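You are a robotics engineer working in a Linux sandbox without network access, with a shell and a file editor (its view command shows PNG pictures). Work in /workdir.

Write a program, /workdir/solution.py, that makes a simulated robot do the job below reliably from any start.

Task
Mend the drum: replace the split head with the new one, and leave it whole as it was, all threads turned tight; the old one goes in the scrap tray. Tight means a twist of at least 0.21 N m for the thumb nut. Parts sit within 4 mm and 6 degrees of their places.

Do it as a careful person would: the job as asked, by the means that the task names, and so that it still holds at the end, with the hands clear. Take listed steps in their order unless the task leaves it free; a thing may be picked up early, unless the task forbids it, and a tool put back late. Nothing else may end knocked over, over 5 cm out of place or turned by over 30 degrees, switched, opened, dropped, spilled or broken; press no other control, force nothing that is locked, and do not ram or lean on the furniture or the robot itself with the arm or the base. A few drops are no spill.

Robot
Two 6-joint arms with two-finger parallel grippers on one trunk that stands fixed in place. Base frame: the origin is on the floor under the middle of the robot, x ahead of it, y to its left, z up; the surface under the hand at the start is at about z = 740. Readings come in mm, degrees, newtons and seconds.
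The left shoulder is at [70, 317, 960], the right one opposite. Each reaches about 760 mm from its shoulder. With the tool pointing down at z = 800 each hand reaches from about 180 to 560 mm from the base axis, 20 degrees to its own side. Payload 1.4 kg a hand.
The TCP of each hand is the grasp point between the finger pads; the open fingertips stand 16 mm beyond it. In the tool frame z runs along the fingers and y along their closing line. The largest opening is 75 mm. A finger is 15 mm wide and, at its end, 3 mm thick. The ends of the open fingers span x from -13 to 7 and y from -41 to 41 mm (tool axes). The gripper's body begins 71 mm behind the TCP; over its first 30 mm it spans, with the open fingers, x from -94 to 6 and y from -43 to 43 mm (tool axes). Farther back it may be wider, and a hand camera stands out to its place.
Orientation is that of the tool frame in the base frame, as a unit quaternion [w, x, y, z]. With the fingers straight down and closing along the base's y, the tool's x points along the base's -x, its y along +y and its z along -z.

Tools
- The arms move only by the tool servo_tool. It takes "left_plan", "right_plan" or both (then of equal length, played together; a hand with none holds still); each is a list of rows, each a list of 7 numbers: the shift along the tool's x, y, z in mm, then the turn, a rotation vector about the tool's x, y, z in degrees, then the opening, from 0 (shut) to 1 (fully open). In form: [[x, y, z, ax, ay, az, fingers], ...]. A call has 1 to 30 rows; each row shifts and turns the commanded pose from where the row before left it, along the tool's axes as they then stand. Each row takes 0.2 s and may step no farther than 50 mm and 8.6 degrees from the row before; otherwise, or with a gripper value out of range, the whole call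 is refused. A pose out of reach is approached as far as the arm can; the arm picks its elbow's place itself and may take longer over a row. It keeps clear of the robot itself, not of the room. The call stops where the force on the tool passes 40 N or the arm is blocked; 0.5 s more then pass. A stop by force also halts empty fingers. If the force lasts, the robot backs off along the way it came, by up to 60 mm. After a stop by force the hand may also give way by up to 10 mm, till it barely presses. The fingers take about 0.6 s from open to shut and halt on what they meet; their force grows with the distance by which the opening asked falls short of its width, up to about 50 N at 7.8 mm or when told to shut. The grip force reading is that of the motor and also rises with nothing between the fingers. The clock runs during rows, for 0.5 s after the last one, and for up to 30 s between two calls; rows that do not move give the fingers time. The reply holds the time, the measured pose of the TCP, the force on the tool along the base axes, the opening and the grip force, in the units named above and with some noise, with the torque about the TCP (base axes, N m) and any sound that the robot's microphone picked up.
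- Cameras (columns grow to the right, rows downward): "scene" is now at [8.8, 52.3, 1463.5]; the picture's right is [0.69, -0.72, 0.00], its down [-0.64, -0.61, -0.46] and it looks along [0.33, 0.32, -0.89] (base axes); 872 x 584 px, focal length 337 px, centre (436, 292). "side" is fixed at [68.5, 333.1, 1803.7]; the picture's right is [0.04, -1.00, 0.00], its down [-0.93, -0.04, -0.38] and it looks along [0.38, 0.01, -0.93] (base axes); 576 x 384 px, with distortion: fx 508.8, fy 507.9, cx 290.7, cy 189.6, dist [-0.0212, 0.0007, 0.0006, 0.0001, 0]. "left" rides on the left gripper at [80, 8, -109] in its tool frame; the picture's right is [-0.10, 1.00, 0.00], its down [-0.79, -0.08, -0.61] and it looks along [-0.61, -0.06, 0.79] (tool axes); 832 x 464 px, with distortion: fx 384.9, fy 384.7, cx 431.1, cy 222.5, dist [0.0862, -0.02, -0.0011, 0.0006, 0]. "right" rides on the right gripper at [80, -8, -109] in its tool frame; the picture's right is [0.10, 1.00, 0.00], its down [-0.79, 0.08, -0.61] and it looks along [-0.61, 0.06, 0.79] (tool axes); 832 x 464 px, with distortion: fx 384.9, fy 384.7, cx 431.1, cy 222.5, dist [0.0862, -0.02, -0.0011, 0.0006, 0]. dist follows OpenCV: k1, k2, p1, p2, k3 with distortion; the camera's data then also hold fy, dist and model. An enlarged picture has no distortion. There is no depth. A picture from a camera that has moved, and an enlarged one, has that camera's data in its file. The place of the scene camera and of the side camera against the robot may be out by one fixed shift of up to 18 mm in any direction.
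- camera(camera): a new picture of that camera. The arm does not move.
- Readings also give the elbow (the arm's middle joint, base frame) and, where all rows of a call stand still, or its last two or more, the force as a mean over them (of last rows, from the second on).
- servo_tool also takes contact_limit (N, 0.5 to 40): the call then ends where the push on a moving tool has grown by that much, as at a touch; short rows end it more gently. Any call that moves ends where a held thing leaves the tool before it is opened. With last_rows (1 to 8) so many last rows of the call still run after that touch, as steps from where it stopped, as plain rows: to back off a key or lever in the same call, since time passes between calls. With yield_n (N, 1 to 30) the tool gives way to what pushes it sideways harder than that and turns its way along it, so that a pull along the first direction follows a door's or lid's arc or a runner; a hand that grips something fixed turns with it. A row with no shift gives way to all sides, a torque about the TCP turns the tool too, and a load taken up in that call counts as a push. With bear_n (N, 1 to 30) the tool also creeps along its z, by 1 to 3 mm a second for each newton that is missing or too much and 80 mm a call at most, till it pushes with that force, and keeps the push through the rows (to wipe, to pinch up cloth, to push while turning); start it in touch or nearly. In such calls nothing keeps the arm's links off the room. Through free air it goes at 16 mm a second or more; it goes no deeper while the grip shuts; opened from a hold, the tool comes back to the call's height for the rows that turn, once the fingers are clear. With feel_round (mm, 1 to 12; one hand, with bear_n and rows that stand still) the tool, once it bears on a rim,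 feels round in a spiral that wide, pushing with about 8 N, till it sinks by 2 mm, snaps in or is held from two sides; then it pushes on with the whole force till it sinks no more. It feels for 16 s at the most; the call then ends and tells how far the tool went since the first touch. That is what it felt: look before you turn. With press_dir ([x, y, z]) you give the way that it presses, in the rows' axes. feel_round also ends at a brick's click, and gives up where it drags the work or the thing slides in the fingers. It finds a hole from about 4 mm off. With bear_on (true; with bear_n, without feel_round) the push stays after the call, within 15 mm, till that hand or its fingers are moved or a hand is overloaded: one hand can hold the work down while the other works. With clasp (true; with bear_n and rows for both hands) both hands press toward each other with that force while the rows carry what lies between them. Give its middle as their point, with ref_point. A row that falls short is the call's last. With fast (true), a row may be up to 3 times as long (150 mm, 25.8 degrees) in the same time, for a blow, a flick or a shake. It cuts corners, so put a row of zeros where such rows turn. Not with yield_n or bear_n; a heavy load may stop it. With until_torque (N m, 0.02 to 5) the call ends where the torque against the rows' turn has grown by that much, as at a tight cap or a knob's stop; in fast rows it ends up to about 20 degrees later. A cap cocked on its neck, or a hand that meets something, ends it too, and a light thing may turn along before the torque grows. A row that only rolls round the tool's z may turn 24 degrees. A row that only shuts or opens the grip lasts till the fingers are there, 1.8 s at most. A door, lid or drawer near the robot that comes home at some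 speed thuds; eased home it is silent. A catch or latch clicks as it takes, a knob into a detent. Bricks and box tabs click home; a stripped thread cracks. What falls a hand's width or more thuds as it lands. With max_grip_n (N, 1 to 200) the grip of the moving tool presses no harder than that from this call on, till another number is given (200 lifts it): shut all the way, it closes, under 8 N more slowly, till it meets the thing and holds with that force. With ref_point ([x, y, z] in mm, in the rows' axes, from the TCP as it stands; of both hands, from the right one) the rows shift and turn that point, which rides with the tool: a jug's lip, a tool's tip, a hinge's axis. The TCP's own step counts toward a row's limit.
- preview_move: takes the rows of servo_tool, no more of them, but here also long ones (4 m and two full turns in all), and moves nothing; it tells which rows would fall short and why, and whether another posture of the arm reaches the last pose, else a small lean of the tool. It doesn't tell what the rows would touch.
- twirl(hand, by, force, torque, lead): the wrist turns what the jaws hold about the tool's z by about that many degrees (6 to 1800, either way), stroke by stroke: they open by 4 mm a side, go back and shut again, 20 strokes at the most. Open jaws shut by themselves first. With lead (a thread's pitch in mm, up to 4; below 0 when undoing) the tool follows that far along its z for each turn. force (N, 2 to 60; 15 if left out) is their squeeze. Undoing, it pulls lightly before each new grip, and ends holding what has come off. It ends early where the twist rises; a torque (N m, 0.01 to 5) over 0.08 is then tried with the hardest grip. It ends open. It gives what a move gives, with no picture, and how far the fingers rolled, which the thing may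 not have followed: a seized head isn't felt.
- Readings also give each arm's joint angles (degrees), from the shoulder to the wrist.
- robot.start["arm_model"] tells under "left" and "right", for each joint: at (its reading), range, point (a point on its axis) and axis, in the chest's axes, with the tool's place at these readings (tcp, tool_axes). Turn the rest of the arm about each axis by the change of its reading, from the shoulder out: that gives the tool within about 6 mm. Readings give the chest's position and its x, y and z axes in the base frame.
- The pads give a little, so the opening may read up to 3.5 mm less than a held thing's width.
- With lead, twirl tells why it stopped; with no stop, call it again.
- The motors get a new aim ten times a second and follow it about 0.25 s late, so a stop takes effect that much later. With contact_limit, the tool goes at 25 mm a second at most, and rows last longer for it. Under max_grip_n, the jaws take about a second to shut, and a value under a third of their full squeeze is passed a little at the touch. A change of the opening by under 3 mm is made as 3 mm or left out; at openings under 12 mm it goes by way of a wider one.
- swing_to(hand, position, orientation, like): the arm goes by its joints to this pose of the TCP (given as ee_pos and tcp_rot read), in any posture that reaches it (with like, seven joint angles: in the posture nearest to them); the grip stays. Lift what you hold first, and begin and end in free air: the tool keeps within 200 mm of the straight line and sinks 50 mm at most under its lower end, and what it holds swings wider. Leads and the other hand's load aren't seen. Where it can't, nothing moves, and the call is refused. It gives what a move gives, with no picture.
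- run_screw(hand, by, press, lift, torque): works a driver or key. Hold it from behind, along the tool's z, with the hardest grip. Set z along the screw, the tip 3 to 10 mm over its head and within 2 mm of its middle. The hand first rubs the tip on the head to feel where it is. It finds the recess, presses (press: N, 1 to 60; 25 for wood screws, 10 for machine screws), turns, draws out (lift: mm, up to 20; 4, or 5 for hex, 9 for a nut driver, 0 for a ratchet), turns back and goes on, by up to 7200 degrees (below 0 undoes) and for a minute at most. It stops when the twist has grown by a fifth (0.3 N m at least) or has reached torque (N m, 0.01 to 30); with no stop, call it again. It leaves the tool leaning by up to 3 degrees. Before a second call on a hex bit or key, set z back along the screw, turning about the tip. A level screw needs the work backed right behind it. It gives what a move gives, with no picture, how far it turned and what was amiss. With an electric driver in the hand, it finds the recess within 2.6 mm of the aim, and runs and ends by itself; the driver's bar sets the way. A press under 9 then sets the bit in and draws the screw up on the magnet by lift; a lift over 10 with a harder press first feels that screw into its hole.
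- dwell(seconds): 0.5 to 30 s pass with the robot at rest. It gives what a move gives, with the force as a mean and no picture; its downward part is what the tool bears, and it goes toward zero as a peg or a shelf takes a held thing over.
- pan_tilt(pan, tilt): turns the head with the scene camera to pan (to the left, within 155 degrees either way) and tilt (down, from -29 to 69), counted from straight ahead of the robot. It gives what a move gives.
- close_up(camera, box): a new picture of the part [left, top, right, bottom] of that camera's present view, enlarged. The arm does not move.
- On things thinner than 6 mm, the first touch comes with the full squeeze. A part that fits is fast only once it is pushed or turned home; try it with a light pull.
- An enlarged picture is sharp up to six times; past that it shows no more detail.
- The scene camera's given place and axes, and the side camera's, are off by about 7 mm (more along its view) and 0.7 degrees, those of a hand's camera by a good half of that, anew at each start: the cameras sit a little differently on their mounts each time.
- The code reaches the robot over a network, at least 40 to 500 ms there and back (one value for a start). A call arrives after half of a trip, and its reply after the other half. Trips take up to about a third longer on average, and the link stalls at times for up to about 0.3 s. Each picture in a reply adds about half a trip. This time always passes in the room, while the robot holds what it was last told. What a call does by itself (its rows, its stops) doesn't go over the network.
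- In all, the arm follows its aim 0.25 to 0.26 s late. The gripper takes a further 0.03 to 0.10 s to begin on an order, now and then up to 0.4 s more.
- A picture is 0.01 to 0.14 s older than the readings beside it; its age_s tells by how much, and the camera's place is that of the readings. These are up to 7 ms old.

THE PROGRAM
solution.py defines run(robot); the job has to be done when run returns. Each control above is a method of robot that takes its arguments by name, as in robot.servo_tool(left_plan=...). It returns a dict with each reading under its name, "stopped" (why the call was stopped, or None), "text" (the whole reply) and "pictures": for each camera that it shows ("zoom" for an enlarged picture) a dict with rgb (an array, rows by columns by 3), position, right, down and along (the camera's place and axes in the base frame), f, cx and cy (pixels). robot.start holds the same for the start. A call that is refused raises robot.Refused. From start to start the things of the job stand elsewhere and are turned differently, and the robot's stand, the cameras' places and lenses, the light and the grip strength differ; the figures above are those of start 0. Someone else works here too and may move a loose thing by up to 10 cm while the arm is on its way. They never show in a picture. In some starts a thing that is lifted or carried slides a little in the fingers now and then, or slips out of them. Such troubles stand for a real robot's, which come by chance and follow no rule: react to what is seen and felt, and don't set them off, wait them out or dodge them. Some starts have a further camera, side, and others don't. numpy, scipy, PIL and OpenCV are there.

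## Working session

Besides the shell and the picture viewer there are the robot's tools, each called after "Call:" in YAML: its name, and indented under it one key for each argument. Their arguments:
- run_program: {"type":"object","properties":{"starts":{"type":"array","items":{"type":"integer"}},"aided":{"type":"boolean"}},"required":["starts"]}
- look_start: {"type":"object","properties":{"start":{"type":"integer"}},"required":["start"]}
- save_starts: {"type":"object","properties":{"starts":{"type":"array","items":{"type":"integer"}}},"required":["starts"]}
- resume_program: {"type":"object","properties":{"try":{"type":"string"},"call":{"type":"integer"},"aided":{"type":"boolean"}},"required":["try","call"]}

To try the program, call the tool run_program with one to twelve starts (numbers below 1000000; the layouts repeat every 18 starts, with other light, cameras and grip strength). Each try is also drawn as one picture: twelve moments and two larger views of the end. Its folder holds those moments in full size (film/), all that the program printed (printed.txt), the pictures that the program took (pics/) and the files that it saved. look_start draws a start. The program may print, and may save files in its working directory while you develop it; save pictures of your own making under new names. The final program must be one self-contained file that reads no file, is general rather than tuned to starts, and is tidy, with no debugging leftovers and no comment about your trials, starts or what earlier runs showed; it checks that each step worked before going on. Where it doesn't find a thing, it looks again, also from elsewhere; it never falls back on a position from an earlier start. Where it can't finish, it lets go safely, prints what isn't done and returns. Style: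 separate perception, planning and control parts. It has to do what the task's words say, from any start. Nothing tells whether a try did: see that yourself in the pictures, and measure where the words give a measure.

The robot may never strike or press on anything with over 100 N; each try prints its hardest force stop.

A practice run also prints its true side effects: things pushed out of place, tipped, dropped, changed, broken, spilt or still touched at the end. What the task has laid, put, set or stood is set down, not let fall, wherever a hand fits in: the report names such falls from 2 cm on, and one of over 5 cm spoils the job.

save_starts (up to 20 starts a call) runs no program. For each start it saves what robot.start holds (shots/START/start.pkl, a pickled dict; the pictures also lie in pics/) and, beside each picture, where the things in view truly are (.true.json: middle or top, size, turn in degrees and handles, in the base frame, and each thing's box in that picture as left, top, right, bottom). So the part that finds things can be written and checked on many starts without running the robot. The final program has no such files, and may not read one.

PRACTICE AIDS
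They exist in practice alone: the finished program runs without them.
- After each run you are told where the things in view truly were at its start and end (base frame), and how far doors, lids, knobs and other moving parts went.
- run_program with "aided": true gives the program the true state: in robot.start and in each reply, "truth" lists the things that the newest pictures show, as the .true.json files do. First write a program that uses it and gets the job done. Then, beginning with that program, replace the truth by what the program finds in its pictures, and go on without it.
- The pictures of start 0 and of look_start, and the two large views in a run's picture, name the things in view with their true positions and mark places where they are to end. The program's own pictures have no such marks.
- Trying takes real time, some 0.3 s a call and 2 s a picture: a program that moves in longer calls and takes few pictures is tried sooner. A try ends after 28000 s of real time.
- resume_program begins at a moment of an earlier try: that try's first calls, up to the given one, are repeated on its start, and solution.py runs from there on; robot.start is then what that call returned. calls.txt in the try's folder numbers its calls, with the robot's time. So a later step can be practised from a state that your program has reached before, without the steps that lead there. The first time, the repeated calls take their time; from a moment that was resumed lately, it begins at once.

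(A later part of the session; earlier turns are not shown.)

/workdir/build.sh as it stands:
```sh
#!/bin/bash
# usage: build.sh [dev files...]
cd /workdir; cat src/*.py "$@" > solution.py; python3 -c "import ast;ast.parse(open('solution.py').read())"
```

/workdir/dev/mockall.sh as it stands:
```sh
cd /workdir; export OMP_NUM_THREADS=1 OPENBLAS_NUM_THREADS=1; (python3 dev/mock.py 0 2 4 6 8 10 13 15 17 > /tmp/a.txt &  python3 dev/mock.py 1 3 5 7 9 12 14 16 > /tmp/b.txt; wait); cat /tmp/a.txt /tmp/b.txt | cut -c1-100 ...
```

```bash
cd /workdir && cat src/65_crew.py src/70_nuts.py
```

```text
# ======================================================================================
# Control: both arms together
# ======================================================================================

class Crew:
    """Both arms and the cameras. One arm works at a time while the other is parked at its side."""

    def __init__(self, robot):
        self.robot, self.world = robot, World()
        self.arms = {side: Arm(robot, side, self.world) for side in ("left", "right")}
        self.scene = SceneCamera(robot)
        self.eyes = Eyes(self.world, self.scene, list(self.arms.values()))
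        self.arm, self.calibrated = None, set()

    @property
    def load(self):
        return self.arm and self.arm.load

    @property
    def reaches(self):
        """Of the arms that may take the next step: only the working one as long as it holds something."""
        return [self.arm.reach] if self.load else [arm.reach for arm in self.arms.values()]

    @property
    def eye(self):
        """Where the scene camera is when it faces the drum."""
        return apply(turn(z=heading(self.world.place("drum")[:3, 3]) - self.scene.first[0]), self.scene.lens.pose[:3, 3])

    def park(self, arm):
        goal = PARKED * [1 if arm.name == "left" else -1, 1, 1, 1, 1, 1]
        if np.abs(arm.aim - goal).max() > 3:
            if "drum" not in self.world.estimator.slots:
                arm.travel(np.r_[arm.aim[0], goal[1:]], rest=0)
            arm.travel(goal, rest=0)
        points = np.array([arm.kin.base, *arm.kin.frames(arm.q)[0], arm.tool[:3, 3]])
        balls = np.vstack([np.linspace(a, b, 4) for a, b in zip(points[1:3], points[2:4])] + [points[[0, 4, 5]]])
        for other in self.arms.values():
            if other is not arm:
                other.reach.other_arm = np.column_stack([balls, np.full(len(balls), 65)])

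    def take_arm(self, side):
        """Make one arm the working one."""
        self.park(self.arms["right" if side == "left" else "left"])
        self.arm = self.arms[side]
        if side not in self.calibrated:
            self.calibrate(self.arm)
        return self.arm

    def overview(self, pan, tilt):
        """A picture of the table from above; pan counts from the way in which the head first looked."""
        self.scene.turn_to(self.scene.first[0] + pan, tilt)
        pic = self.scene.picture()
        box = glare_box(pic)
        return self.scene.picture(box) if box else pic

    def overviews(self):
        """Pictures of the table from one place after another, with the arms out of the way."""
        for arm in self.arms.values():
            self.park(arm)
        yield self.overview(0, 60)
        if "side" in self.robot.start["pictures"]:
            yield head_picture(self.robot.camera(camera="side")["pictures"]["side"])
        for pan, tilt in ((25, 52), (-25, 52), (55, 45), (-55, 45)):
            yield self.overview(pan, tilt)

    def survey(self):
        """Find the drum, the new head, the tray, the leaflet and the table's top."""
        world = self.world
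        for pic in self.overviews():
            drum = find_drum(pic, pic.pose)
            if drum is None:
                continue
            colours = Colours(pic, pic.pose, drum)
            head, tray = find_new_head(pic, pic.pose, colours, drum), find_tray(pic, pic.pose, colours)
            if head is not None and tray is not None:
                break
        else:
            raise Mishap("the drum, the new head and the tray are not all seen")
        round_things = [(drum, 118, 105), (head, 100, 47)]
        table, leaflet = map_table(pic, pic.pose, colours, round_things)
        bounds = table_outline(table)
        for pan in (35, -35):
            pic = self.overview(pan, 58)
            table |= bounds & map_table(pic, pic.pose, Colours(pic, pic.pose, drum), round_things)[0]
        world.table, world.leaflet, world.surveyed = distance_from(~table), distance_from(leaflet), drum[:3, 3]
        world.estimator.put("drum", drum, (20, 20, 2))
        world.estimator.put("tray", tray, (20, 20, 2))
        world.stand("new head", head, NEW_HEAD_LEVEL, (20, 20, 2))
        for mark in ("survey", "home"):
            world.estimator.mark(mark, "drum")
        for name in ("new head", "tray", "drum"):
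            self.eyes.look(self.scene, name)

    def calibrate(self, arm):
        """Learn where the camera sits against the fingers, and the arm's errors from views round the drum."""
        views, fingers_seen = 0, False
        for turned, lean, distance in ((0, 10, 320), (50, 20, 260), (90, 0, 260), (0, 40, 250), (-50, 20, 260), (-90, 0, 260)):
            q = plan_view(arm.reach, arm.mount, self.world.place("drum", 80)[:3, 3], turned, distance, lean)
            if q is None:
                continue
            arm.travel(q, Arm.FULL_WIDTH)
            if not fingers_seen:
                fit = locate(arm.picture(masked=False), Fingers(arm.width), inv(arm.given_mounts[0]),
                             np.diag(np.square([4, 4, 4, 0.3, 0.3, 0.3])))
                note('fingers', fit.support, untwist(inv(arm.given_mounts[0]) @ inv(fit.T)))  #DBG
                fingers_seen = fit.holds(0.5)
                arm.mount = inv(fit.T) if fingers_seen else arm.mount
            views += fingers_seen and self.eyes.look(arm, "drum")
        if views < 3:
            raise Mishap(f"the {arm.name} hand's camera does not find the drum")
        self.calibrated.add(arm.name)
        note('errors', self.world.estimator.x[self.world.estimator.slots[arm.name]][:18], 'drum', self.world.place("drum")[:2, 3])  #DBG

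    def find(self, name):
        """Look for a thing with the scene camera, near its last place and then widely, and then with a hand's camera
        from several sides; returns whether it was seen."""
        eyes, arm = self.eyes, self.arm
        if any(eyes.look(self.scene, name, eyes.view_of(self.scene, name, margin)) for margin in (25, 130)):
            return True
        for turned in (0, 60, -60) if arm and not arm.load else ():
            q = plan_view(arm.reach, arm.mount, self.world.place(name, 30)[:3, 3], turned, 320)
            if q is not None:
                arm.travel(q, Arm.FULL_WIDTH)
                if eyes.look(arm, name, eyes.view(arm)):
                    return True
        return False

    def fitted_pose(self, name):
        """The pose in the drum's frame of a part on the drum, seen with the hands clear; None if it is not there."""
        self.park(self.arm)
        T = self.eyes.fitted_pose(self.scene, name)
        q = plan_view(self.arm.reach, self.arm.mount, self.world.place("drum", 80)[:3, 3], 0, 300, 30)
        if T is None and q is not None:
            self.arm.travel(q, Arm.FULL_WIDTH)
            T = self.eyes.fitted_pose(self.arm, name)
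        return T

    def find_lost(self, name):
        """Find a part that has left the fingers: back on the drum, or lying below the place where it was held."""
        world, T = self.world, self.world.lost[name]
        if flat_distance(T[:3, 3], (world.place("drum") @ SEATS[name])[:3, 3]) < 40 and self.fitted_pose(name) is not None:
            world.fitted[name] = shift(z=THREAD * (name in NUTS)) @ SEATS[name]
        else:
            world.stand(name, T, world.ground(T[:3, 3]), (8, 8, 5))
            if not self.find(name):
                raise Unfinished(f"the {name} left the fingers and was not found where it can be taken again")
        del world.lost[name]

    def recover(self):
        """Back away from whatever went wrong and look at everything again."""
        arm, world = self.arm, self.world
        world.touch()
        arm.relax()
        if arm.load and arm.width < arm.opening + 1:
            world.lost[arm.load] = arm.tool @ arm.load_pose
            arm.unload()
        arm.back_off()
        if not arm.load:
            self.park(arm)
        for name in ("drum", "tray", *world.standing):
            if not isinstance(SHAPES[name], Block):
                self.find(name)
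        for name in list(world.lost):
            self.find_lost(name)

    def put_aside(self):
        """Set whatever the working hand holds down on a free part of the table."""
        arm, shape = self.arm, SHAPES[self.load]
        rim = apply(arm.tool @ arm.load_pose, shape.rim)
        low = np.r_[rim[:, :2].mean(0), rim[:, 2].min()]

        def grips(place):
            return [upright(*place, yaw) @ shift(*-low) @ arm.tool for yaw in range(0, 360, 20)]
        for _, T in itertools.islice(spots(arm.reach, free_places(self.world, shape.radius, 50, low), grips, 50), 1):
            arm.travel(arm.joints(shift(z=25) @ T))
            arm.lower(T)
            arm.relax()
            self.world.stand(arm.load, arm.tool @ arm.load_pose)
            arm.unload()


# ======================================================================================
# The job: thumb nuts
# ======================================================================================

class NutWork:
    """Turns the thumb nut of one rod in strokes about its own axis, and carries it to the table and back."""

    FIRM = 24.0         # opening asked of fingers that hold the knob
    HOVER = 13.0        # rise of the hand at which the fingers pass over the knob
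    SNUG = 0.25         # N m at which a nut is taken to have met its seat

    def __init__(self, crew, i):
        self.world, self.eyes, self.i, self.name = crew.world, crew.eyes, i, NUTS[i]
        leans = {}
        if crew.load:
            leans["leans"] = [np.degrees(np.arctan2(-crew.arm.load_pose[0, 2], -crew.arm.load_pose[2, 2]))]
        self.strokes = plan_strokes(self.world, crew.reaches, i, **leans)
        if self.strokes is None:
            raise Mishap(f"the {self.name} is out of reach")
        self.arm = crew.take_arm(self.strokes.side)
        self.strokes = plan_strokes(self.world, [self.arm.reach], i, **leans) or self.strokes
        self.azimuth, self.bias = self.strokes.middle, {}
        note('NUT', i, self.strokes.side, self.strokes.lean, round(self.strokes.lo), round(self.strokes.hi), 't', self.arm.reply['t'])  #DBG

    @property
    def undone(self):
        """Turns by which the nut stands over its seat."""
        return self.world.fitted[self.name][2, 3] - NUT_SEAT

    def grip_pose(self, azimuth, rise=0.0):
        return nut_grip(self.world.rod(self.i, NUT_SEAT + self.undone + rise), azimuth, self.strokes.lean)

    def arc(self, azimuth, step, offset=np.zeros(3), rise=0.0, drift=np.zeros(3)):
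        """Read joint values that carry the hand round the nut, and by a drift, and then rest."""
        shares = np.r_[gentle_shares(int(abs(azimuth - self.azimuth) / step) + 2), 1]
        poses = [shift(*(s * drift)) @ self.grip_pose(self.azimuth + s * (azimuth - self.azimuth), rise) @ shift(*offset)
                 for s in shares]
        return list(self.arm.joints(np.array(poses)))

    def approach(self, first, last):
        """Come over the nut and look at it from both ends of a stroke that will run from first to last."""
        self.arm.travel(self.arm.joints(self.grip_pose(last, self.HOVER + 10)), NUT_CLEAR)
        self.azimuth = last
        self.eyes.confirm(self.arm, "drum")
        self.swing((first + last) / 2)
        self.regrip(first)

    def swing(self, azimuth):
        """Open, go round over the knob, and look."""
        lift = self.arm.line(self.grip_pose(self.azimuth, self.HOVER))
        self.arm.play(lift + lift[-1:] + self.arc(azimuth, 24, rise=self.HOVER), NUT_CLEAR, fast=True)
        self.azimuth = azimuth
        if not self.eyes.look(self.arm, "drum"):
            raise Mishap("the drum is not seen under the hand")

    def regrip(self, azimuth):
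        """Bring the open fingers round the knob where the next stroke begins."""
        self.swing(azimuth)
        bias = self.bias.get(azimuth, np.zeros(3))
        self.arm.glide(self.grip_pose(azimuth) @ shift(*bias), step=7)
        miss = self.arm.miss(self.grip_pose(azimuth))
        note('   regrip miss', miss, 'bias', bias)  #DBG
        if np.linalg.norm(miss) > 8:
            raise Mishap(f"the fingers did not get round the {self.name}")
        self.bias[azimuth] = np.clip(bias - 0.5 * miss, -4, 4)

    def homing(self, degrees):
        """A drift of the hand that draws a drum which has crept back toward its place."""
        astray = self.world.rod(self.i, drum="home") - self.world.rod(self.i)
        distance = np.linalg.norm(astray) + 1e-9
        return astray / distance * np.clip(0.5 * (distance - 5), 0, 9) * min(abs(degrees) / 90, 1)

    def stroke(self, azimuth, step=24.0, press=0.0, **options):
        """Close on the knob and turn it to an azimuth; returns whether a torque that was asked for ended that."""
        arm, start, asked = self.arm, self.arm.tool, azimuth - self.azimuth
        offset = np.clip(arm.miss(self.grip_pose(self.azimuth)), -3, 3) * [1, 0, 1]
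        path = self.arc(azimuth, step, offset, drift=self.homing(asked) + (asked / 360 - press) * UP)
        try:
            twisted = arm.play(path, self.FIRM, fast=step > 8.5, **options)
        finally:
            turned = asked / 2 + wrap(heading(arm.tool[:, 1]) - heading(start[:, 1]) - asked / 2)
            self.azimuth += turned
            self.world.fitted[self.name] = rod_pose(self.i, NUT_SEAT + max(self.undone + turned / 360, 0))
            self.world.touch()
        note('   stroke %.1f -> %.2f' % (turned, self.undone), twisted or '', 'homing', self.homing(asked)[:2], 'end miss', arm.miss(self.grip_pose(self.azimuth) @ shift(*offset)), 'w', arm.width, 'Mz', arm.torque[2], 'F', arm.force)  #DBG
        if arm.width < self.FIRM + 2:
            raise Mishap(f"the {self.name} is not between the fingers")
        return twisted

    def drum_yaw(self):
        """How far the drum stands turned from its place; it is looked at again if it has been touched."""
        if self.world.touched and not any(self.eyes.look(viewer, "drum") for viewer in (self.eyes.scene, self.arm)):
            raise Mishap("the drum is not seen")
        return heading(self.world.astray()[:, 0])

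    # --- off

    def loosen(self):
        """Undo the first bit slowly, and see that the drum does not turn along."""
        before = self.drum_yaw()
        self.stroke(self.azimuth + 25, step=4)
        along = self.drum_yaw() - before
        if along > 10:
            self.stroke(self.azimuth - along, step=4)
            raise Mishap(f"the drum turns along with the {self.name}")

    def take_off(self):
        arm, strokes = self.arm, self.strokes
        self.approach(strokes.lo, strokes.hi)
        if self.undone < 0.1:
            self.loosen()
        while self.undone < THREAD + 3:
            if self.azimuth > strokes.hi - 20:
                self.regrip(strokes.lo)
            self.stroke(min(strokes.hi, self.azimuth + max(360 * (THREAD + 0.35 - self.undone), 60)))
            if self.undone > THREAD + 0.3 and self.lift_off():
                return
        raise Mishap(f"the {self.name} does not come off")

    def lift_off(self):
        """Draw an undone nut off its rod; returns False if it still holds."""
        arm, world, counted = self.arm, self.world, self.world.fitted[self.name]
        world.fitted[self.name] = rod_pose(self.i, NUT_SEAT + THREAD)
        self.regrip(self.strokes.middle - 15)
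        self.stroke(self.strokes.middle + 15, step=8)
        start = arm.tool
        arm.glide(shift(z=11) @ start, step=3)
        note('   lift', arm.tool[:3, 3] - start[:3, 3], arm.force)  #DBG
        if arm.tool[2, 3] - start[2, 3] < 5:
            arm.glide(start, step=3)
            world.fitted[self.name] = counted
            return False
        arm.hold(self.name, inv(start) @ world.place("drum") @ world.fitted[self.name])
        world.remove(self.name)
        arm.glide(shift(z=30) @ start, step=8, free=True)
        self.eyes.check_load(arm)
        self.eyes.look(arm, "drum")
        return True

    def carry_pose(self, foot, azimuth):
        """The tool pose that has the held nut upright with its foot at a point."""
        R = tool_turn(azimuth, self.strokes.lean)
        R = turn(*np.degrees(np.cross((R @ self.arm.load_pose)[:3, 2], UP))) @ R
        return shift(*(foot - apply(R, self.arm.load_pose[:3, 3]))) @ R

    def set_down(self, keep_out):
        """Stand the held nut on the table, outside the given balls."""
        arm, world = self.arm, self.world

        def grips(place):
            return [self.carry_pose(place, heading(place - arm.kin.base) + aside) for aside in ASIDE]
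        places = free_places(world, KNOB_RADIUS + 10, NUT_HEIGHT, world.rod(self.i), keep_out)
        place, T = next(spots(arm.reach, places, grips, 60), (None, None))
        if place is None:
            raise Mishap(f"there is no place for the {self.name}")
        note('  spot', place)  #DBG
        arm.travel(arm.joints(shift(z=20) @ T))
        self.eyes.check_load(arm)
        if not arm.lower(self.carry_pose(place, heading(T[:, 1]) - 90)):
            raise Mishap(f"the {self.name} did not meet the table")
        arm.relax()
        world.stand(self.name, arm.tool @ arm.load_pose, sigma=(2, 2, 1))
        arm.unload()
        arm.grip(33)
        arm.glide(shift(z=30) @ arm.tool, step=10, opening=55)
        self.eyes.confirm(arm, self.name)

    # --- on

    def pick_up(self):
        arm, world, lean = self.arm, self.world, self.strokes.lean
        azimuth = plan_pick(world, arm.reach, self.name, lean)
        if azimuth is None:
            raise Mishap(f"the {self.name} is out of reach")
        level = world.standing[self.name]
        arm.travel(arm.joints(nut_grip(world.place(self.name, level + 30)[:3, 3], azimuth, lean)), 55)
        self.eyes.confirm(arm, self.name)
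        T = nut_grip(world.place(self.name, level)[:3, 3], azimuth, lean)
        arm.glide(T, step=8, free=True)
        note('   pick miss', arm.miss(T))  #DBG
        if np.linalg.norm(arm.miss(T)) > 8:
            raise Mishap(f"the fingers did not get round the {self.name}")
        held = shift(y=arm.miss(T)[1]) @ inv(arm.tool) @ world.place(self.name, level)
        arm.grip(33)
        arm.hold(self.name, held)
        world.remove(self.name)
        arm.glide(shift(z=30) @ arm.tool, step=10, opening=self.FIRM, free=True)
        self.eyes.check_load(arm)

    def slip_on(self):
        """Lower the held nut over its rod."""
        arm, world, azimuth = self.arm, self.world, self.strokes.middle
        arm.travel(arm.joints(self.carry_pose(world.rod(self.i, ROD_TOP + 28), azimuth)))
        self.eyes.confirm(arm, "drum")
        lead = np.zeros(3)
        for attempt in range(8):
            arm.glide(self.carry_pose(world.rod(self.i, ROD_TOP + 26) + lead, azimuth), step=6)
            self.eyes.look(arm, "drum")
            tip = self.eyes.rod_tip(arm, self.i)

            def miss():
                return apply(arm.tool, arm.load_pose[:3, 3]) - tip
            for _ in range(3):
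                T = self.carry_pose(tip + lead, azimuth)
                arm.glide(shift(z=-5) @ T, step=4)
                landing = miss()
                if landing[2] > -2.5:
                    arm.wind(shift(z=-5) @ T, 0, 1.5 + 0.2 * attempt, 2)
                arm.glide(shift(z=-12) @ T, step=4)
                world.touch()
                note('INSERT', attempt, lead, 'landing', landing, 'miss', miss(), 'F', arm.force)  #DBG
                if miss()[2] < -4.5:
                    break
                lead = lead - landing * [0.7, 0.7, 0]
                arm.glide(shift(z=12) @ T, step=6)
            self.eyes.check_load(arm)
            if miss()[2] < -4.5 and np.hypot(*miss()[:2]) < 5:
                arm.relax()
                arm.unload()
                world.fitted[self.name], self.azimuth = rod_pose(self.i, NUT_SEAT + THREAD), azimuth
                return
        raise Mishap(f"the {self.name} does not go over its rod")

    def run_down(self):
        """Spin the nut down to a little above its seat."""
        strokes = self.strokes
        if flat_distance(self.arm.tool[:3, 3], self.world.rod(self.i)) < 20:
            self.swing(strokes.lo)
            self.regrip(strokes.hi)
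        else:
            self.approach(strokes.hi, strokes.lo)
        while self.undone > 1.05:
            if self.azimuth < strokes.lo + 20:
                self.regrip(strokes.hi)
            goal = max(strokes.lo, self.azimuth - 360 * (self.undone - 0.95))
            press = 2.5 if self.undone > THREAD - 1 else 1.0
            if self.stroke(goal, press=press, until_torque=self.SNUG) and self.draw_up():
                break
        self.swing(self.azimuth)

    def draw_up(self):
        """Turn a nut that has met its seat on in small steps, until it turns no more or the drum begins to turn
        with it; returns False if the twist was not that of the seat."""
        before, twists = self.drum_yaw(), []
        for _ in range(8):
            if self.azimuth < self.strokes.lo + 8:
                self.regrip(self.strokes.hi)
            self.stroke(self.azimuth - 6, step=4)
            twists.append(self.arm.torque[2])
            note('   twist', twists[-1], tr(self))  #DBG
            if max(twists[-2:]) < 0.15 and len(twists) > 1:
                return False
            if twists[-1] > 0.45 or (twists[-1] > 0.15 and self.drum_yaw() < before - 1.5):
                break
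        if max(twists) < self.SNUG:
            return False
        self.world.fitted[self.name] = SEATS[self.name]
        return True

    def tighten(self):
        strokes = self.strokes
        self.approach(strokes.hi, strokes.lo)
        for _ in range(int(360 * (THREAD + 2) / 50)):
            if self.azimuth < strokes.lo + 20:
                self.regrip(strokes.hi)
            before = self.drum_yaw()
            twisted = self.stroke(max(strokes.lo, self.azimuth - 55), step=6, press=1.0, until_torque=self.SNUG)
            if (twisted or self.drum_yaw() < before - 6) and self.draw_up():
                self.swing(self.azimuth)
                return
        raise Mishap(f"the {self.name} does not get tight")
```

```bash
cd /workdir && cat src/75_hoop.py src/80_heads.py src/90_job.py dev/lib4.py
```

```text
# ======================================================================================
# The job: the hoop
# ======================================================================================

class HoopWork:
    """Carries the hoop by a pinch on its wall."""

    def __init__(self, crew, side):
        self.crew, self.world, self.eyes = crew, crew.world, crew.eyes
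        self.arm = crew.take_arm(side)

    def take(self, grip):
        """Pinch the hoop where it lies, on the drum or on the table, and lift it."""
        arm, world = self.arm, self.world
        name, level = ("drum", HOOP_SEAT) if "hoop" in world.fitted else ("hoop", world.standing["hoop"])
        arm.travel(arm.joints(shift(z=35) @ world.place(name, level) @ grip), HOOP_CLEAR)
        self.eyes.confirm(arm, name)
        hoop = world.place(name, level)
        arm.glide(hoop @ grip, step=6, free=True)
        miss = arm.miss(hoop @ grip)
        note('   hoop miss', miss)  #DBG
        if np.linalg.norm(miss) > 8:
            raise Mishap("the fingers did not get round the hoop's wall")
        arm.hold("hoop", shift(y=miss[1]) @ inv(arm.tool) @ hoop)
        world.remove("hoop")
        arm.glide(shift(z=38) @ arm.tool, step=4, opening=0, free=True)
        self.eyes.check_load(arm)
        if name == "drum":
            world.touch()

    def let_go(self):
        self.arm.relax()
        self.arm.unload()
        self.arm.glide(shift(z=40) @ self.arm.tool, step=10, opening=HOOP_CLEAR)

    def set_down(self, spot):
        arm = self.arm
        arm.travel(arm.joints(shift(z=25) @ spot @ inv(arm.load_pose)))
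        self.eyes.check_load(arm)
        if not arm.lower(spot @ inv(arm.load_pose)):
            raise Mishap("the hoop did not meet the table")
        self.world.stand("hoop", arm.tool @ arm.load_pose)
        self.let_go()
        self.eyes.confirm(arm, "hoop")

    def measure(self, quarter):
        """The held hoop's pose in the drum's frame, and where each of its holes is against the foot of its rod."""
        arm = self.arm
        if arm.width < 1 or not self.eyes.sight(arm):
            self.eyes.check_load(arm)
            self.eyes.look(arm, "drum")
        off = inv(self.world.place("drum") @ quarter) @ arm.tool @ arm.load_pose
        return off, np.array([(off @ rod_pose(i) - rod_pose(i))[:3, 3] for i in range(4)])

    def put_on(self, quarter):
        """Thread the four ears over the rods."""
        arm, world, lead = self.arm, self.world, np.eye(4)

        def goal(height):
            return world.place("drum", height) @ quarter @ lead @ inv(arm.load_pose)

        self.eyes.look(self.eyes.scene, "drum")
        arm.travel(arm.joints(goal(ROD_TOP + 25)))
        self.eyes.check_load(arm)
        for attempt in range(12):
            self.measure(quarter)
            arm.glide(goal(ROD_TOP + 8), step=3)
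            off, holes = self.measure(quarter)
            note('HOVER', attempt, holes.ravel())  #DBG
            if np.linalg.norm(holes[:, :2], axis=1).max() < 1.6 + 0.15 * attempt:
                arm.glide(goal(ROD_TOP - 3), step=2)
                arm.wind(goal(ROD_TOP - 3), ROD_TOP - HOOP_SEAT + 1, 1.5 + 0.1 * attempt, 2)
                world.touch()
                holes = self.measure(quarter)[1]
                note('DOWN', attempt, holes.ravel(), arm.force)  #DBG
                if holes[:, 2].max() < ROD_TOP - 8 and holes[:, 2].mean() < HOOP_SEAT + 5:
                    world.fitted["hoop"] = SEATS["hoop"]
                    self.let_go()
                    return
            lead = lead @ upright(-0.6 * off[0, 3], -0.6 * off[1, 3], 0, -0.6 * heading(off[:, 0]))
            arm.glide(goal(ROD_TOP + 25), step=6)
        raise Mishap("the hoop does not go over the rods")


# ======================================================================================
# The job: the heads
# ======================================================================================

class HeadWork:
    """Carries a head by its edge, with the hand coming from the side."""

    def __init__(self, crew, name, source, target):
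        self.world, self.eyes, self.name = crew.world, crew.eyes, name
        if crew.load:
            roll = 90 if crew.arm.load_pose[1, 2] * tool_turn(0, 90, 90)[2, 1] > 0 else -90
            self.taking = self.leaving = plan_side_grip(self.world, crew.arm.reach, roll, target)[1]
        else:
            _, self.taking, self.leaving = plan_head_move(self.world, crew.reaches, source, target)
        if self.leaving is None:
            raise Mishap(f"no arm can carry the {name} from the {source} to the {target}")
        fresh = self.leaving.side not in crew.calibrated
        self.arm = crew.take_arm(self.leaving.side)
        if fresh:
            _, *grips = plan_head_move(self.world, [self.arm.reach], source, target)
            self.taking, self.leaving = grips if grips[1] else (self.taking, self.leaving)
        note('HEAD', source, self.taking.side, self.taking.roll, self.taking.azimuth, self.taking.pitch, self.leaving.azimuth, self.leaving.pitch, 't', self.arm.reply['t'])  #DBG

    def enter(self, name, level, depth):
        """Bring the open fingers round the head's edge; returns where that edge is."""
        arm, grip = self.arm, self.taking

        def edge():
            return grip.edge(self.world.place(name, level)[:3, 3])
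        arm.travel(arm.joints(grip.pose(edge() + 25 * UP, -25, HEAD_CLEAR)), HEAD_CLEAR)
        self.eyes.confirm(arm, name)
        arm.glide(grip.pose(edge() - 4 * UP, -20, HEAD_CLEAR), step=6, free=True)
        self.eyes.look(arm, name, doubts=Eyes.DOUBTS[:2])
        T = grip.pose(edge() - 4 * UP, depth, HEAD_CLEAR)
        arm.glide(T, step=4)
        note('   enter miss', arm.miss(T), arm.force)  #DBG
        if np.linalg.norm(arm.miss(T)) > 9:
            raise Mishap(f"the fingers did not get round the {self.name}")
        return edge()

    def lift(self, depth, rise, step):
        """Close on the head, which then lies flat between the pads, and raise it."""
        arm, flat = self.arm, SideGrip(self.arm.name, self.taking.roll, 0, 0)
        arm.hold(self.name, inv(flat.pose(flat.edge(np.zeros(3)), depth, HEAD_HEIGHT)))
        self.world.remove(self.name)
        arm.glide(shift(z=rise) @ arm.tool, step=step, opening=0, free=True)
        self.eyes.check_load(arm)

    def take_from_shell(self):
        self.enter("drum", HEAD_SEAT, SHALLOW - 2)
        self.world.touch()
        self.lift(SHALLOW, 160 * np.sin(np.radians(self.taking.pitch)) + 30, 5)

    def take_from_rest(self):
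        arm, world, grip = self.arm, self.world, self.taking
        q = plan_view(arm.reach, arm.mount, world.place(self.name, 40)[:3, 3], 0, 280, 40)
        if q is not None:
            arm.travel(q, Arm.FULL_WIDTH)
            self.eyes.confirm(arm, self.name)
        edge = self.enter(self.name, NEW_HEAD_LEVEL, DEEP)
        arm.glide(grip.pose(edge + 135 * np.sin(np.radians(grip.pitch)) * UP, DEEP, HEAD_HEIGHT), step=4)
        world.stand("rest", world.place(self.name))
        self.lift(DEEP, 45, 8)

    def open(self):
        """Let the held head down on the lower finger."""
        self.arm.unload()
        self.arm.grip(24)
        self.arm.grip(HEAD_CLEAR)

    def leave_in_tray(self):
        """Stand the far edge on the tray's floor, then lower the near edge on the lower finger."""
        arm, world, grip = self.arm, self.world, self.leaving

        def touching():
            T = grip.pose(tray_edge(world, grip), SHALLOW, HEAD_HEIGHT)
            return shift(z=TABLE + TRAY_FLOOR - apply(T @ arm.load_pose, HEAD.rim)[:, 2].min()) @ T
        self.eyes.look(self.eyes.scene, "tray")
        arm.travel(arm.joints(shift(z=35) @ touching()))
        self.eyes.check_load(arm)
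        self.eyes.confirm(arm, "tray")
        arm.glide(shift(z=-5) @ touching(), step=5)
        edge, rises = tray_edge(world, grip), np.arange(10.0, 30, 3)
        self.open()
        free = arm.reach.ease([grip.pose(edge + rise * UP, SHALLOW, HEAD_CLEAR) for rise in rises], HEAD_CLEAR) > 3
        rise = rises[np.argmax(free)] if free.any() else rises[-1]
        world.stand(self.name, shift(*(edge + HEAD_RADIUS * grip.ahead)), TRAY_FLOOR, (8, 8, 1))
        arm.glide(grip.pose(edge + rise * UP, SHALLOW, HEAD_CLEAR), step=5)
        arm.glide(grip.pose(edge + (rise + 4) * UP, -12, HEAD_CLEAR), step=4)
        arm.glide(grip.pose(edge + 70 * UP, -12, HEAD_CLEAR), step=10)

    def lay_on_shell(self):
        """Hook the far side of the collar over the shell, then let the near side down on the lower finger."""
        arm, world, grip = self.arm, self.world, self.leaving

        def hooking(beyond, above):
            """The tool pose that has the collar's far lip so far beyond and above the shell's far rim."""
            lying = grip.turn @ arm.load_pose
            lip = apply(lying, SHELL_RADIUS * unit((grip.ahead @ lying[:3, :3]) * [1, 1, 0]))
            return shift(*(world.place("drum", SHELL_TOP + above)[:3, 3] + (SHELL_RADIUS + beyond) * grip.ahead - lip)) @ grip.turn
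        self.eyes.look(self.eyes.scene, "drum")
        arm.travel(arm.joints(hooking(4, 35)))
        for above in (10, -10):
            self.eyes.check_load(arm)
            self.eyes.look(arm, "drum", doubts=Eyes.DOUBTS[:2])
            self.eyes.sight(arm)
            arm.glide(hooking(4, above), step=4)
        arm.glide(hooking(-1, -11), step=2)
        world.touch()
        world.fitted[self.name] = SEATS[self.name]
        self.open()
        edge = grip.edge(world.place("drum", HEAD_SEAT)[:3, 3])
        over_rim = SHELL_TOP - HEAD_SEAT + 6
        for rise, depth, step in ((over_rim + DEEP * np.sin(np.radians(grip.pitch)), DEEP, 4), (over_rim, 4, 3), (-3, 4, 3),
                                  (-3, -20, 5), (30, -25, 10)):
            arm.glide(grip.pose(edge + rise * UP, depth, HEAD_CLEAR), step=step)


# ======================================================================================
# The job as a whole
# ======================================================================================

class Job:
    """The steps of the repair. Each one starts from what the world holds, so it can be repeated after a mishap."""

    TRIES = 7

    def __init__(self, robot):
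        self.crew = Crew(robot)
        self.world = self.crew.world
        self.tight = set()
        self.steps = [("find the parts", self.crew.survey),
                      ("take the thumb nuts off", self.remove_nuts),
                      ("take the hoop off", self.remove_hoop),
                      ("put the split head in the scrap tray", self.scrap_old_head),
                      ("lay the new head on the shell", self.fit_new_head),
                      ("put the hoop back", self.fit_hoop),
                      ("put the thumb nuts back", self.fit_nuts),
                      ("tighten the thumb nuts", self.tighten_nuts),
                      ("check the drum", self.check)]

    def nut_order(self, rods, crosswise=False):
        crew = self.crew
        order = plan_nut_order(self.world, [arm.reach for arm in crew.arms.values()], crew.arm and crew.arm.name, rods, crosswise)
        return sorted(order, key=lambda i: NUTS[i] != crew.load)

    def remove_nuts(self):
        crew, world = self.crew, self.world
        rods = self.nut_order([i for i, name in enumerate(NUTS) if name not in world.standing])
        world.remove("hoop's place")
        reaches = [arm.reach for arm in crew.arms.values()]
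        plan = plan_hoop(world, reaches, crew.eye)
        if plan:
            world.stand("hoop's place", plan[2])
        keep_out = head_room(world, reaches)
        for i in rods:
            work = NutWork(crew, i)
            if NUTS[i] in world.fitted:
                work.take_off()
            work.set_down(keep_out)
        world.remove("hoop's place")

    def remove_hoop(self):
        crew, world = self.crew, self.world
        spot = None
        if "hoop" in world.fitted:
            plan = plan_hoop(world, crew.reaches, crew.eye)
            if plan is None:
                raise Mishap("no arm can carry the hoop to a free place")
            side, grip, spot = plan
            HoopWork(crew, side).take(grip)
        if crew.load:
            if spot is None:
                spot = next(hoop_spots(world, crew.arm.reach, inv(crew.arm.load_pose)), None)
            if spot is None:
                raise Mishap("there is no place for the hoop")
            HoopWork(crew, crew.arm.name).set_down(spot)

    def scrap_old_head(self):
        crew, world = self.crew, self.world
        if "old head" not in world.standing:
            work = HeadWork(crew, "old head", "drum", "tray")
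            if not crew.load:
                work.take_from_shell()
            work.leave_in_tray()
        crew.park(crew.arm)
        if not crew.find("old head") or world.ground(world.place("old head")[:3, 3]) != TRAY_FLOOR:
            raise Unfinished("the split head is not seen in the scrap tray")

    def sits_well(self, name, tilt):
        """Whether a part that should be on the drum lies level on its seat."""
        T = self.crew.fitted_pose(name)
        if T is None:
            self.world.remove(name)
            self.world.lost[name] = self.world.place("drum") @ SEATS[name]
            raise Mishap(f"the {name} is not seen on the drum")
        return tilt_of(T) < tilt and np.linalg.norm(T[:3, 3] - SEATS[name][:3, 3]) < 5

    def fit_new_head(self):
        crew, world = self.crew, self.world
        for _ in range(4):
            if "new head" in world.fitted and self.sits_well("new head", 2.5):
                return
            if world.standing.get("new head", NEW_HEAD_LEVEL) != NEW_HEAD_LEVEL:
                raise Unfinished("the new head lies where no finger gets under it")
            on_shell = "new head" in world.fitted
            work = HeadWork(crew, "new head", "drum" if on_shell else "rest", "drum")
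            if on_shell:
                work.take_from_shell()
            elif not crew.load:
                work.take_from_rest()
            work.lay_on_shell()
        raise Mishap("the new head does not lie level on the shell")

    def fit_hoop(self):
        crew, world = self.crew, self.world
        for _ in range(4):
            if "hoop" in world.fitted and self.sits_well("hoop", 2.0):
                return
            if not crew.load:
                plan = plan_hoop_take(world, crew.reaches, crew.eye)
                if plan is None:
                    raise Mishap("no arm can carry the hoop to the drum")
                HoopWork(crew, plan[0]).take(plan[1])
            quarter = plan_hoop_quarter(world, crew.arm.reach, inv(crew.arm.load_pose), crew.eye)
            HoopWork(crew, crew.arm.name).put_on(quarter)
        raise Mishap("the hoop does not lie level on the head")

    def fit_nuts(self):
        world = self.world
        rods = [i for i, name in enumerate(NUTS) if name not in world.fitted or world.fitted[name][2, 3] > NUT_SEAT + 1.1]
        for i in self.nut_order(rods):
            work = NutWork(self.crew, i)
            if NUTS[i] in world.standing:
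                work.pick_up()
            if self.crew.load:
                work.slip_on()
            work.run_down()

    def tighten_nuts(self):
        for i in self.nut_order(sorted(set(range(4)) - self.tight), crosswise=True):
            NutWork(self.crew, i).tighten()
            self.tight.add(i)

    def check(self):
        crew, world = self.crew, self.world
        for name in world.fitted:
            T = crew.fitted_pose(name) if name != "new head" else SEATS[name]
            if T is None or np.linalg.norm(T[:3, 3] - SEATS[name][:3, 3]) > 5:
                raise Unfinished(f"the {name} is not seen on its seat")
        astray = world.astray()
        note('astray', astray[:2, 3], heading(astray[:, 0]))  #DBG
        if np.hypot(*astray[:2, 3]) > 45 or abs(heading(astray[:, 0])) > 28:
            raise Unfinished("the drum has crept from its place")

    def persist(self, step):
        """Carry a step out, looking again and repeating it after each mishap."""
        trouble = None
        for _ in range(self.TRIES):
            try:
                if trouble and self.crew.arm:
                    self.crew.recover()
                return step()
            except Mishap as mishap:
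                trouble = str(mishap)
                print(f"Trying again: {trouble}")
                trace()  #DBG
        raise Unfinished(trouble)

    def withdraw(self):
        """Set down what is held and take the hands clear, as far as that can be done."""
        crew = self.crew
        for _ in range(3):
            try:
                if crew.load:
                    crew.put_aside()
                if crew.arm and not crew.load:
                    crew.arm.back_off()
                    crew.park(crew.arm)
                return
            except Mishap as mishap:
                print(f"While withdrawing: {mishap}")

    def do(self):
        while self.steps:
            try:
                checkpoint(self)  #DBG
                self.persist(self.steps[0][1])
            except Unfinished as reason:
                self.withdraw()
                print(f"Stopped because {reason}. Not done: {', '.join(text for text, _ in self.steps)}.")
                return
            del self.steps[0]
        self.withdraw()
        print("The drum is mended.")


def run(robot):
    Job(robot).do()


# ---- development only
import pickle as _pickle, time as _time, traceback as _tb, copyreg as _copyreg
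np.set_printoptions(precision=2, suppress=True, linewidth=220)
LOG=[]; _notes=open('notes.txt','w'); SPENT={}
def note(*a): print(*a,file=_notes,flush=True)
def trace(): note('MISHAP #',Logged.count,' < '.join(f'{f.name}' for f in _tb.extract_tb(__import__('sys').exc_info()[2])[:0:-1]),'|',__import__('sys').exc_info()[1])
class Logged:
    count=0; truth=None; time=0
    def __init__(self, robot):
        self._r=robot; self.start=robot.start; self.Refused=robot.Refused; self.t0=_time.time(); Logged.truth=robot.start.get('truth')
        LOG.append(('start',{}, self._strip(robot.start)))
    def _strip(self,r):
        o={k:v for k,v in r.items() if k!='pictures'}
        o['pictures']={c:{a:b for a,b in p.items() if a!='rgb'} for c,p in r.get('pictures',{}).items()}
        return o
    def __getattr__(self,name):
        f=getattr(self._r,name)
        def g(**kw):
            t=_time.time(); r=f(**kw); Logged.count+=1; s=SPENT.setdefault(name,[0,0]); s[0]+=1; s[1]+=_time.time()-t
            LOG.append((name,kw,self._strip(r))); Logged.time=r.get('t',Logged.time)
            Logged.truth=r.get('truth',Logged.truth)
            extra=[l for l in r['text'].split('\n') if not l.startswith(('left_','right_','t:','chest','head pan','left joints','right joints'))]
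            if name not in ('camera','close_up') and (extra or r.get('stopped')): note('   #',Logged.count,name,str(extra or r.get('stopped'))[:150])
            return r
        return g
def draw(pic,shape,T,others=(),img=None,col=None):
    if img is None: img=np.ascontiguousarray(pic.rgb[...,::-1]).copy()
    rows,px,n,s=visible_edges(pic,shape,T,others)
    cols=[(0,0,255),(0,255,0),(255,0,0),(255,0,255),(255,255,0),(0,160,255)]
    for r,p in zip(rows,px):
        cv2.circle(img,tuple(np.rint(p*16).astype(int)),12,col or cols[int(r[9])%6],-1,cv2.LINE_AA,4)
    return img
def overlay(tag,pic,shape,T,others=()): cv2.imwrite(f'o{Logged.count:04d}{tag}.jpg',draw(pic,shape,T,others),[1,70])
TRUE={'drum':'small drum shell','hoop':'drum hoop','tray':'scrap tray','old head':'split head',**dict.fromkeys(NUTS,'thumb nut')}
def truth_of(name,near=None):
    t=Logged.truth
    if t is None: return ''
    ts=[x for x in (t['things'] if isinstance(t,dict) else t) if x['name']==TRUE.get(name,name) and 'centre' in x]
    if not ts: return ''
    x=min(ts,key=lambda n:flat_distance(n['centre'],near)) if near is not None else ts[0]
    return 'true %s %d %d'%([int(v) for v in x['centre']],x['yaw'],x['tilt'])
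def tr(work): return truth_of(work.name,work.arm.tool[:3,3])+' '+truth_of('drum')
def seen(eyes,viewer,name,pic,shape,fit,others,mm,level,noise):
    W=eyes.world; P=W.place(name); guess=inv(W.estimator.camera(viewer))@W.place(name,level); d=untwist(inv(guess)@fit.T)
    core=name=='drum' and mm==0
    note('  core' if core else ' look '+name,viewer.name[0],mm,'#',Logged.count,'sup %.2f n %d sur %.0f'%(fit.support,fit.count,fit.surprise),'d',d[[0,1,2,5]].round(1),*(() if core else ('est',P[:2,3].round(1),'%.1f'%heading(P[:,0]),truth_of(name,P[:3,3]))))
    if not core and (mm>1 or fit.support<0.36 or viewer.name=='scene' or name!='drum' or Logged.count%4==0): overlay('' if mm<1 else '_%d'%mm,pic,shape,fit.T,others)
def held(eyes,arm,pic,centred,fit,pivot):
    T=arm.mount@fit.T@shift(*-pivot)@arm.load_pose; c=apply(arm.tool@T,[0,0,SHAPES[arm.load].height/2])
    note(' held',arm.load,'#',Logged.count,'sup %.2f n %d'%(fit.support,fit.count),'moved',untwist(shift(*-pivot)@T@inv(arm.load_pose)@shift(*pivot)).round(1),'tilt %.1f'%tilt_of(arm.tool@T),'w',arm.width,'est',c.round(1),truth_of(arm.load,c))
    overlay('h',pic,centred,fit.T)
def sighted(eyes,arm,pic,guess,fit,others):
    W=eyes.world; T=inv(W.place('drum'))@W.estimator.camera(eyes.scene)@fit.T; c=(W.place('drum')@T)[:3,3]-W.place('drum')[:3,3]
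    note(' sight',arm.load,'#',Logged.count,'sup %.2f n %d'%(fit.support,fit.count),'moved',untwist(inv(guess)@fit.T).round(1),'rel',c.round(1),'yaw %.1f tilt %.1f'%(heading(T[:,0]),tilt_of(T)),truth_of(arm.load),truth_of('drum'))
    overlay('s',pic,SHAPES[arm.load],fit.T,others)
def checkpoint(job,name=None):
    name=name or str(9-len(job.steps))
    class P(_pickle.Pickler):
        def persistent_id(self,o):
            if isinstance(o,Logged): return 'robot'
            if isinstance(o,type) and globals().get(o.__name__) is o and o.__module__==Crew.__module__: return 'C:'+o.__name__
        def reducer_override(self,o):
            if isinstance(o,Picture): return (_copyreg._reconstructor,(type(o),object,None),{k:v for k,v in o.__dict__.items() if k not in ('rgb','tone','blocked')})
            if type(o).__module__==Crew.__module__ and not isinstance(o,type): return (_copyreg._reconstructor,(type(o),object,None),{k:({a:b for a,b in v.items() if a!='pictures'} if k=='reply' else v) for k,v in o.__dict__.items()})
            return NotImplemented
    with open(f'ck_{name}.pkl','wb') as f: P(f).dump((Logged.count,job.crew,job.tight,len(job.steps)))
    note('CHECKPOINT',name,Logged.count,job.steps[0][0],'t',Logged.time,'real %.0f'%(_time.time()-job.crew.robot.t0))
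def restore(robot,path):
    class U(_pickle.Unpickler):
        def persistent_load(self,i): return robot if i=='robot' else globals()[i[2:]]
    Logged.count,crew,tight,left=U(open(path,'rb')).load()
    global Crew
    C=Crew; Crew=lambda r: crew
    try: job=Job(robot)
    finally: Crew=C
    job.tight=tight; job.steps=job.steps[len(job.steps)-left:]
    return job
def run(robot):
    robot=Logged(robot)
    try: main(robot)
    except BaseException:
        note(_tb.format_exc()); raise
    finally: _pickle.dump(LOG,open('log.pkl','wb')); note('END t',Logged.time,'real %.0f cpu %.0f'%(_time.time()-robot.t0,_time.process_time()),{k:(a,round(b)) for k,(a,b) in SPENT.items()})
def main(robot): Job(robot).do()
```

```bash
cd /workdir && bash build.sh dev/lib4.py && time bash dev/mockall.sh
```

```text
0 t 1259 cpu 14 llllrlllllllll hoop take 23.8125 left
2 t 1516 cpu 19 lllrrrlllrrlll hoop take 16.173076923076923 left
4 t 1336 cpu 26 llrrllrrlllrrl hoop take 22.067307692307693 right
6 t 1368 cpu 26 rrllrlrrlllrrl hoop take 19.8125 right
8 t 1367 cpu 26 lllrllrllllllr hoop take 18.658653846153847 right
10 t 1360 cpu 22 lllrllrllllllr hoop take 18.8125 right
13 t 1372 cpu 24 lllrllrllllllr hoop take 18.8125 right
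15 t 1362 cpu 26 lllrllrllllllr hoop take 18.8125 right
17 t 1285 cpu 28 rrrlrlrrrllrrr hoop take 23.658653846153847 right
1 t 1377 cpu 27 lllrllrllllllr hoop take 18.658653846153847 right
3 t 1365 cpu 28 lllrllrllllllr hoop take 18.721153846153847 right
5 t 1320 cpu 29 rrllllrrlllrrl hoop take 23.658653846153847 right
7 t 1365 cpu 30 lllrllrllllllr hoop take 18.721153846153847 right
9 t 1362 cpu 22 lllrllrllllllr hoop take 18.721153846153847 right
12 t 766 cpu 128 lllrll route None 0.0 @158 | route None 10.0 @159 | route None 17.0 @160 | MISHAP travel < set_down < remove_hoop the right arm finds no clear way | route None 0.0 @163 | hoop take 18.8125 right | route None 0.0 @183 | route None 10.0 @184
14 t 1354 cpu 27 lllrrlrllllllr hoop take 18.721153846153847 right
16 t 1362 cpu 22 lllrrlrllllllr hoop take 18.721153846153847 right
real	5m12.598s
user	8m38.459s
sys	0m0.253s
```

```bash
cd /workdir && grep -n -E "hoop|MISHAP|route None|Stopped|NUT|spot|CHECK|head plan" /tmp/mock12.txt | cut -c1-220 | head -70; cat dev/mock.py
```

```text
7:  hoop options [(13, 'l', array([664., 306.])), (16, 'l', array([520., 198.])), (22, 'l', array([592., 270.])), (-7, 'r', array([ 352., -606.])), (-5, 'r', array([ 316., -534.]))]
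8:  head plan drum left -90 -66 14
9:  head plan tray left -90 -105 38
10:  head plan rest left -90 -48 10
11:  head plan drum left -90 -66 14
12:NUT 0 left 36 -98 32 t 5
56:  spot [544.  90. 740.]
58:NUT 1 left 0 -134 76 t 187
88:  spot [448. 162. 740.]
90:NUT 2 left 0 -154 56 t 321
120:  spot [ 340. -102.  740.]
123:NUT 3 right 0 -75 135 t 12
153:  spot [ 460. -174.  740.]
155:CK take the hoop off 600.5000000000002
156:  hoop options [(13, 'l', array([664., 306.])), (997, 'l', array([592., 270.])), (-7, 'r', array([ 352., -606.])), (-5, 'r', array([ 316., -534.]))]
158:   hoop miss [ 0. -0.  0.]
159:   route None 0.0
160:   route None 10.0
161:   route None 17.0
163:MISHAP travel < set_down < remove_hoop the right arm finds no clear way
164:   route None 0.0
180:CK put the hoop back 728.6000000000001
181:  hoop take 18.8125 right
183:   hoop miss [-0.  0.  0.]
184:   route None 0.0
185:   route None 10.0
186:   route None 17.0
188:MISHAP travel < put_on < fit_hoop the right arm finds no clear way
189:   route None 0.0
190:   route None 10.0
191:   route None 17.0
193:MISHAP travel < put_on < fit_hoop the right arm finds no clear way
194:   route None 0.0
195:   route None 10.0
196:   route None 17.0
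198:MISHAP travel < put_on < fit_hoop the right arm finds no clear way
199:   route None 0.0
200:   route None 10.0
201:   route None 17.0
203:MISHAP travel < put_on < fit_hoop the right arm finds no clear way
204:   route None 0.0
205:   route None 10.0
206:   route None 17.0
208:MISHAP travel < put_on < fit_hoop the right arm finds no clear way
209:   route None 0.0
210:   route None 10.0
211:   route None 17.0
213:MISHAP travel < put_on < fit_hoop the right arm finds no clear way
214:   route None 0.0
215:   route None 10.0
216:   route None 17.0
218:MISHAP travel < put_on < fit_hoop the right arm finds no clear way
221:PRINT Stopped because the right arm finds no clear way. Not done: put the hoop back, put the thumb nuts back, tighten the thumb nuts, check the drum.
# offline dry run: perfect arm, no pictures
import sys
exec(open('/workdir/dev/off.py').read())
N=[]
def note(*a): N.append(' '.join(str(x) for x in a))
def tr(*a): return ''
def trace():
    import traceback; note('MISHAP',' < '.join(f.name for f in traceback.extract_tb(sys.exc_info()[2])[:0:-1]),sys.exc_info()[1])
def checkpoint(job): note('CK',job.steps[0][0],job.crew.robot.t)
def print(*a): note('PRINT',*a)
class Logged: count=0
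class Mock:
    class Refused(Exception): pass
    def __init__(s): s.start=START; s.r=dict(START); s.r['stopped']=None; s.r['text']=''; s.t=0
    def servo_tool(s,left_plan=None,right_plan=None,**kw):
        side,rows=('left',left_plan) if left_plan else ('right',right_plan)
        T=pose(Rotation.from_quat(s.r[side+'_tcp_rot'],scalar_first=True).as_matrix(),s.r[side+'_ee_pos'])
        for r in rows: T=T@twist(np.array(r[:6]))
        s.t+=0.2*len(rows)+0.9
        s.r=dict(s.r); s.r[side+'_ee_pos']=T[:3,3]; s.r[side+'_tcp_rot']=Rotation.from_matrix(T[:3,:3]).as_quat(scalar_first=True); s.r[side+'_grip_width']=rows[-1][6]*75+(4 if rows[-1][6]<0.33 else 0); s.r['t']=round(s.t); s.r[side+'_torque']=[0,0,0.5]
        return s.r
def survey(self):
    D,H,Tr,w,l,s=maps()[LAYOUT]; W=self.world
    for a in self.arms.values(): self.park(a)
    W.table,W.leaflet,W.surveyed=distance_from(~w),distance_from(l),D[:3,3]
    W.estimator.put('drum',shift(*s)@D); W.estimator.put('tray',shift(*s)@Tr); W.stand('new head',shift(*s)@H,NEW_HEAD_LEVEL)
    W.estimator.mark('home','drum'); W.estimator.mark('survey','drum')
Crew.survey=survey
Crew.calibrate=lambda self,arm: self.calibrated.add(arm.name)
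Eyes.look=Eyes.sight=lambda *a,**k: True
Eyes.check_load=Eyes.view=Eyes.view_of=lambda *a,**k: None
Eyes.rod_tip=lambda self,arm,i: self.world.rod(i,ROD_TOP)
Eyes.fitted_pose=lambda self,v,name: SEATS[name]
Arm.FRICTION=Arm.FRICTION*1e-3
Arm.lower=lambda self,T,*a,**k: (self.glide(T),True)[1]
_stroke=NutWork.stroke
NutWork.stroke=lambda self,*a,**k: (_stroke(self,*a,**k),'until_torque' in k and self.undone<0.5)[1]
_play=Arm.play
def play(self,path,*a,**k):
    m=self.kin.margin(np.array(path)).min()
    if m<1: note('MARGIN',round(m,1),sys._getframe(2).f_code.co_name)
    return _play(self,path,*a,**k)
Arm.play=play
for LAYOUT in [int(a) for a in sys.argv[1:]] or sorted(maps()):
    N.clear(); t=time.time(); robot=Mock()
    try: run(robot)
    except Exception as e:
        import traceback; N.append('ERROR '+traceback.format_exc()[-700:])
    keep=[]
    for i,l in enumerate(N):
        if l.startswith(('MARGIN','ERROR','MISHAP','PRINT Stop','  hoop take')) or l.startswith('   route') and (float(l.split()[-1])>10 or 'None' in l): keep.append(l.strip()[:900 if 'ERROR' in l else 110]+(' @%d'%i if 'route' in l else ''))
    sys.stdout.write(f"{LAYOUT} t {round(robot.t)} cpu {time.time()-t:.0f} "+''.join(l.split()[2][0] for l in N if l.startswith(('NUT','HEAD')))+' '+' | '.join(keep[:8])+'\n')
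    open(f'/tmp/mock{LAYOUT}.txt','w').write('\n'.join(N))
```

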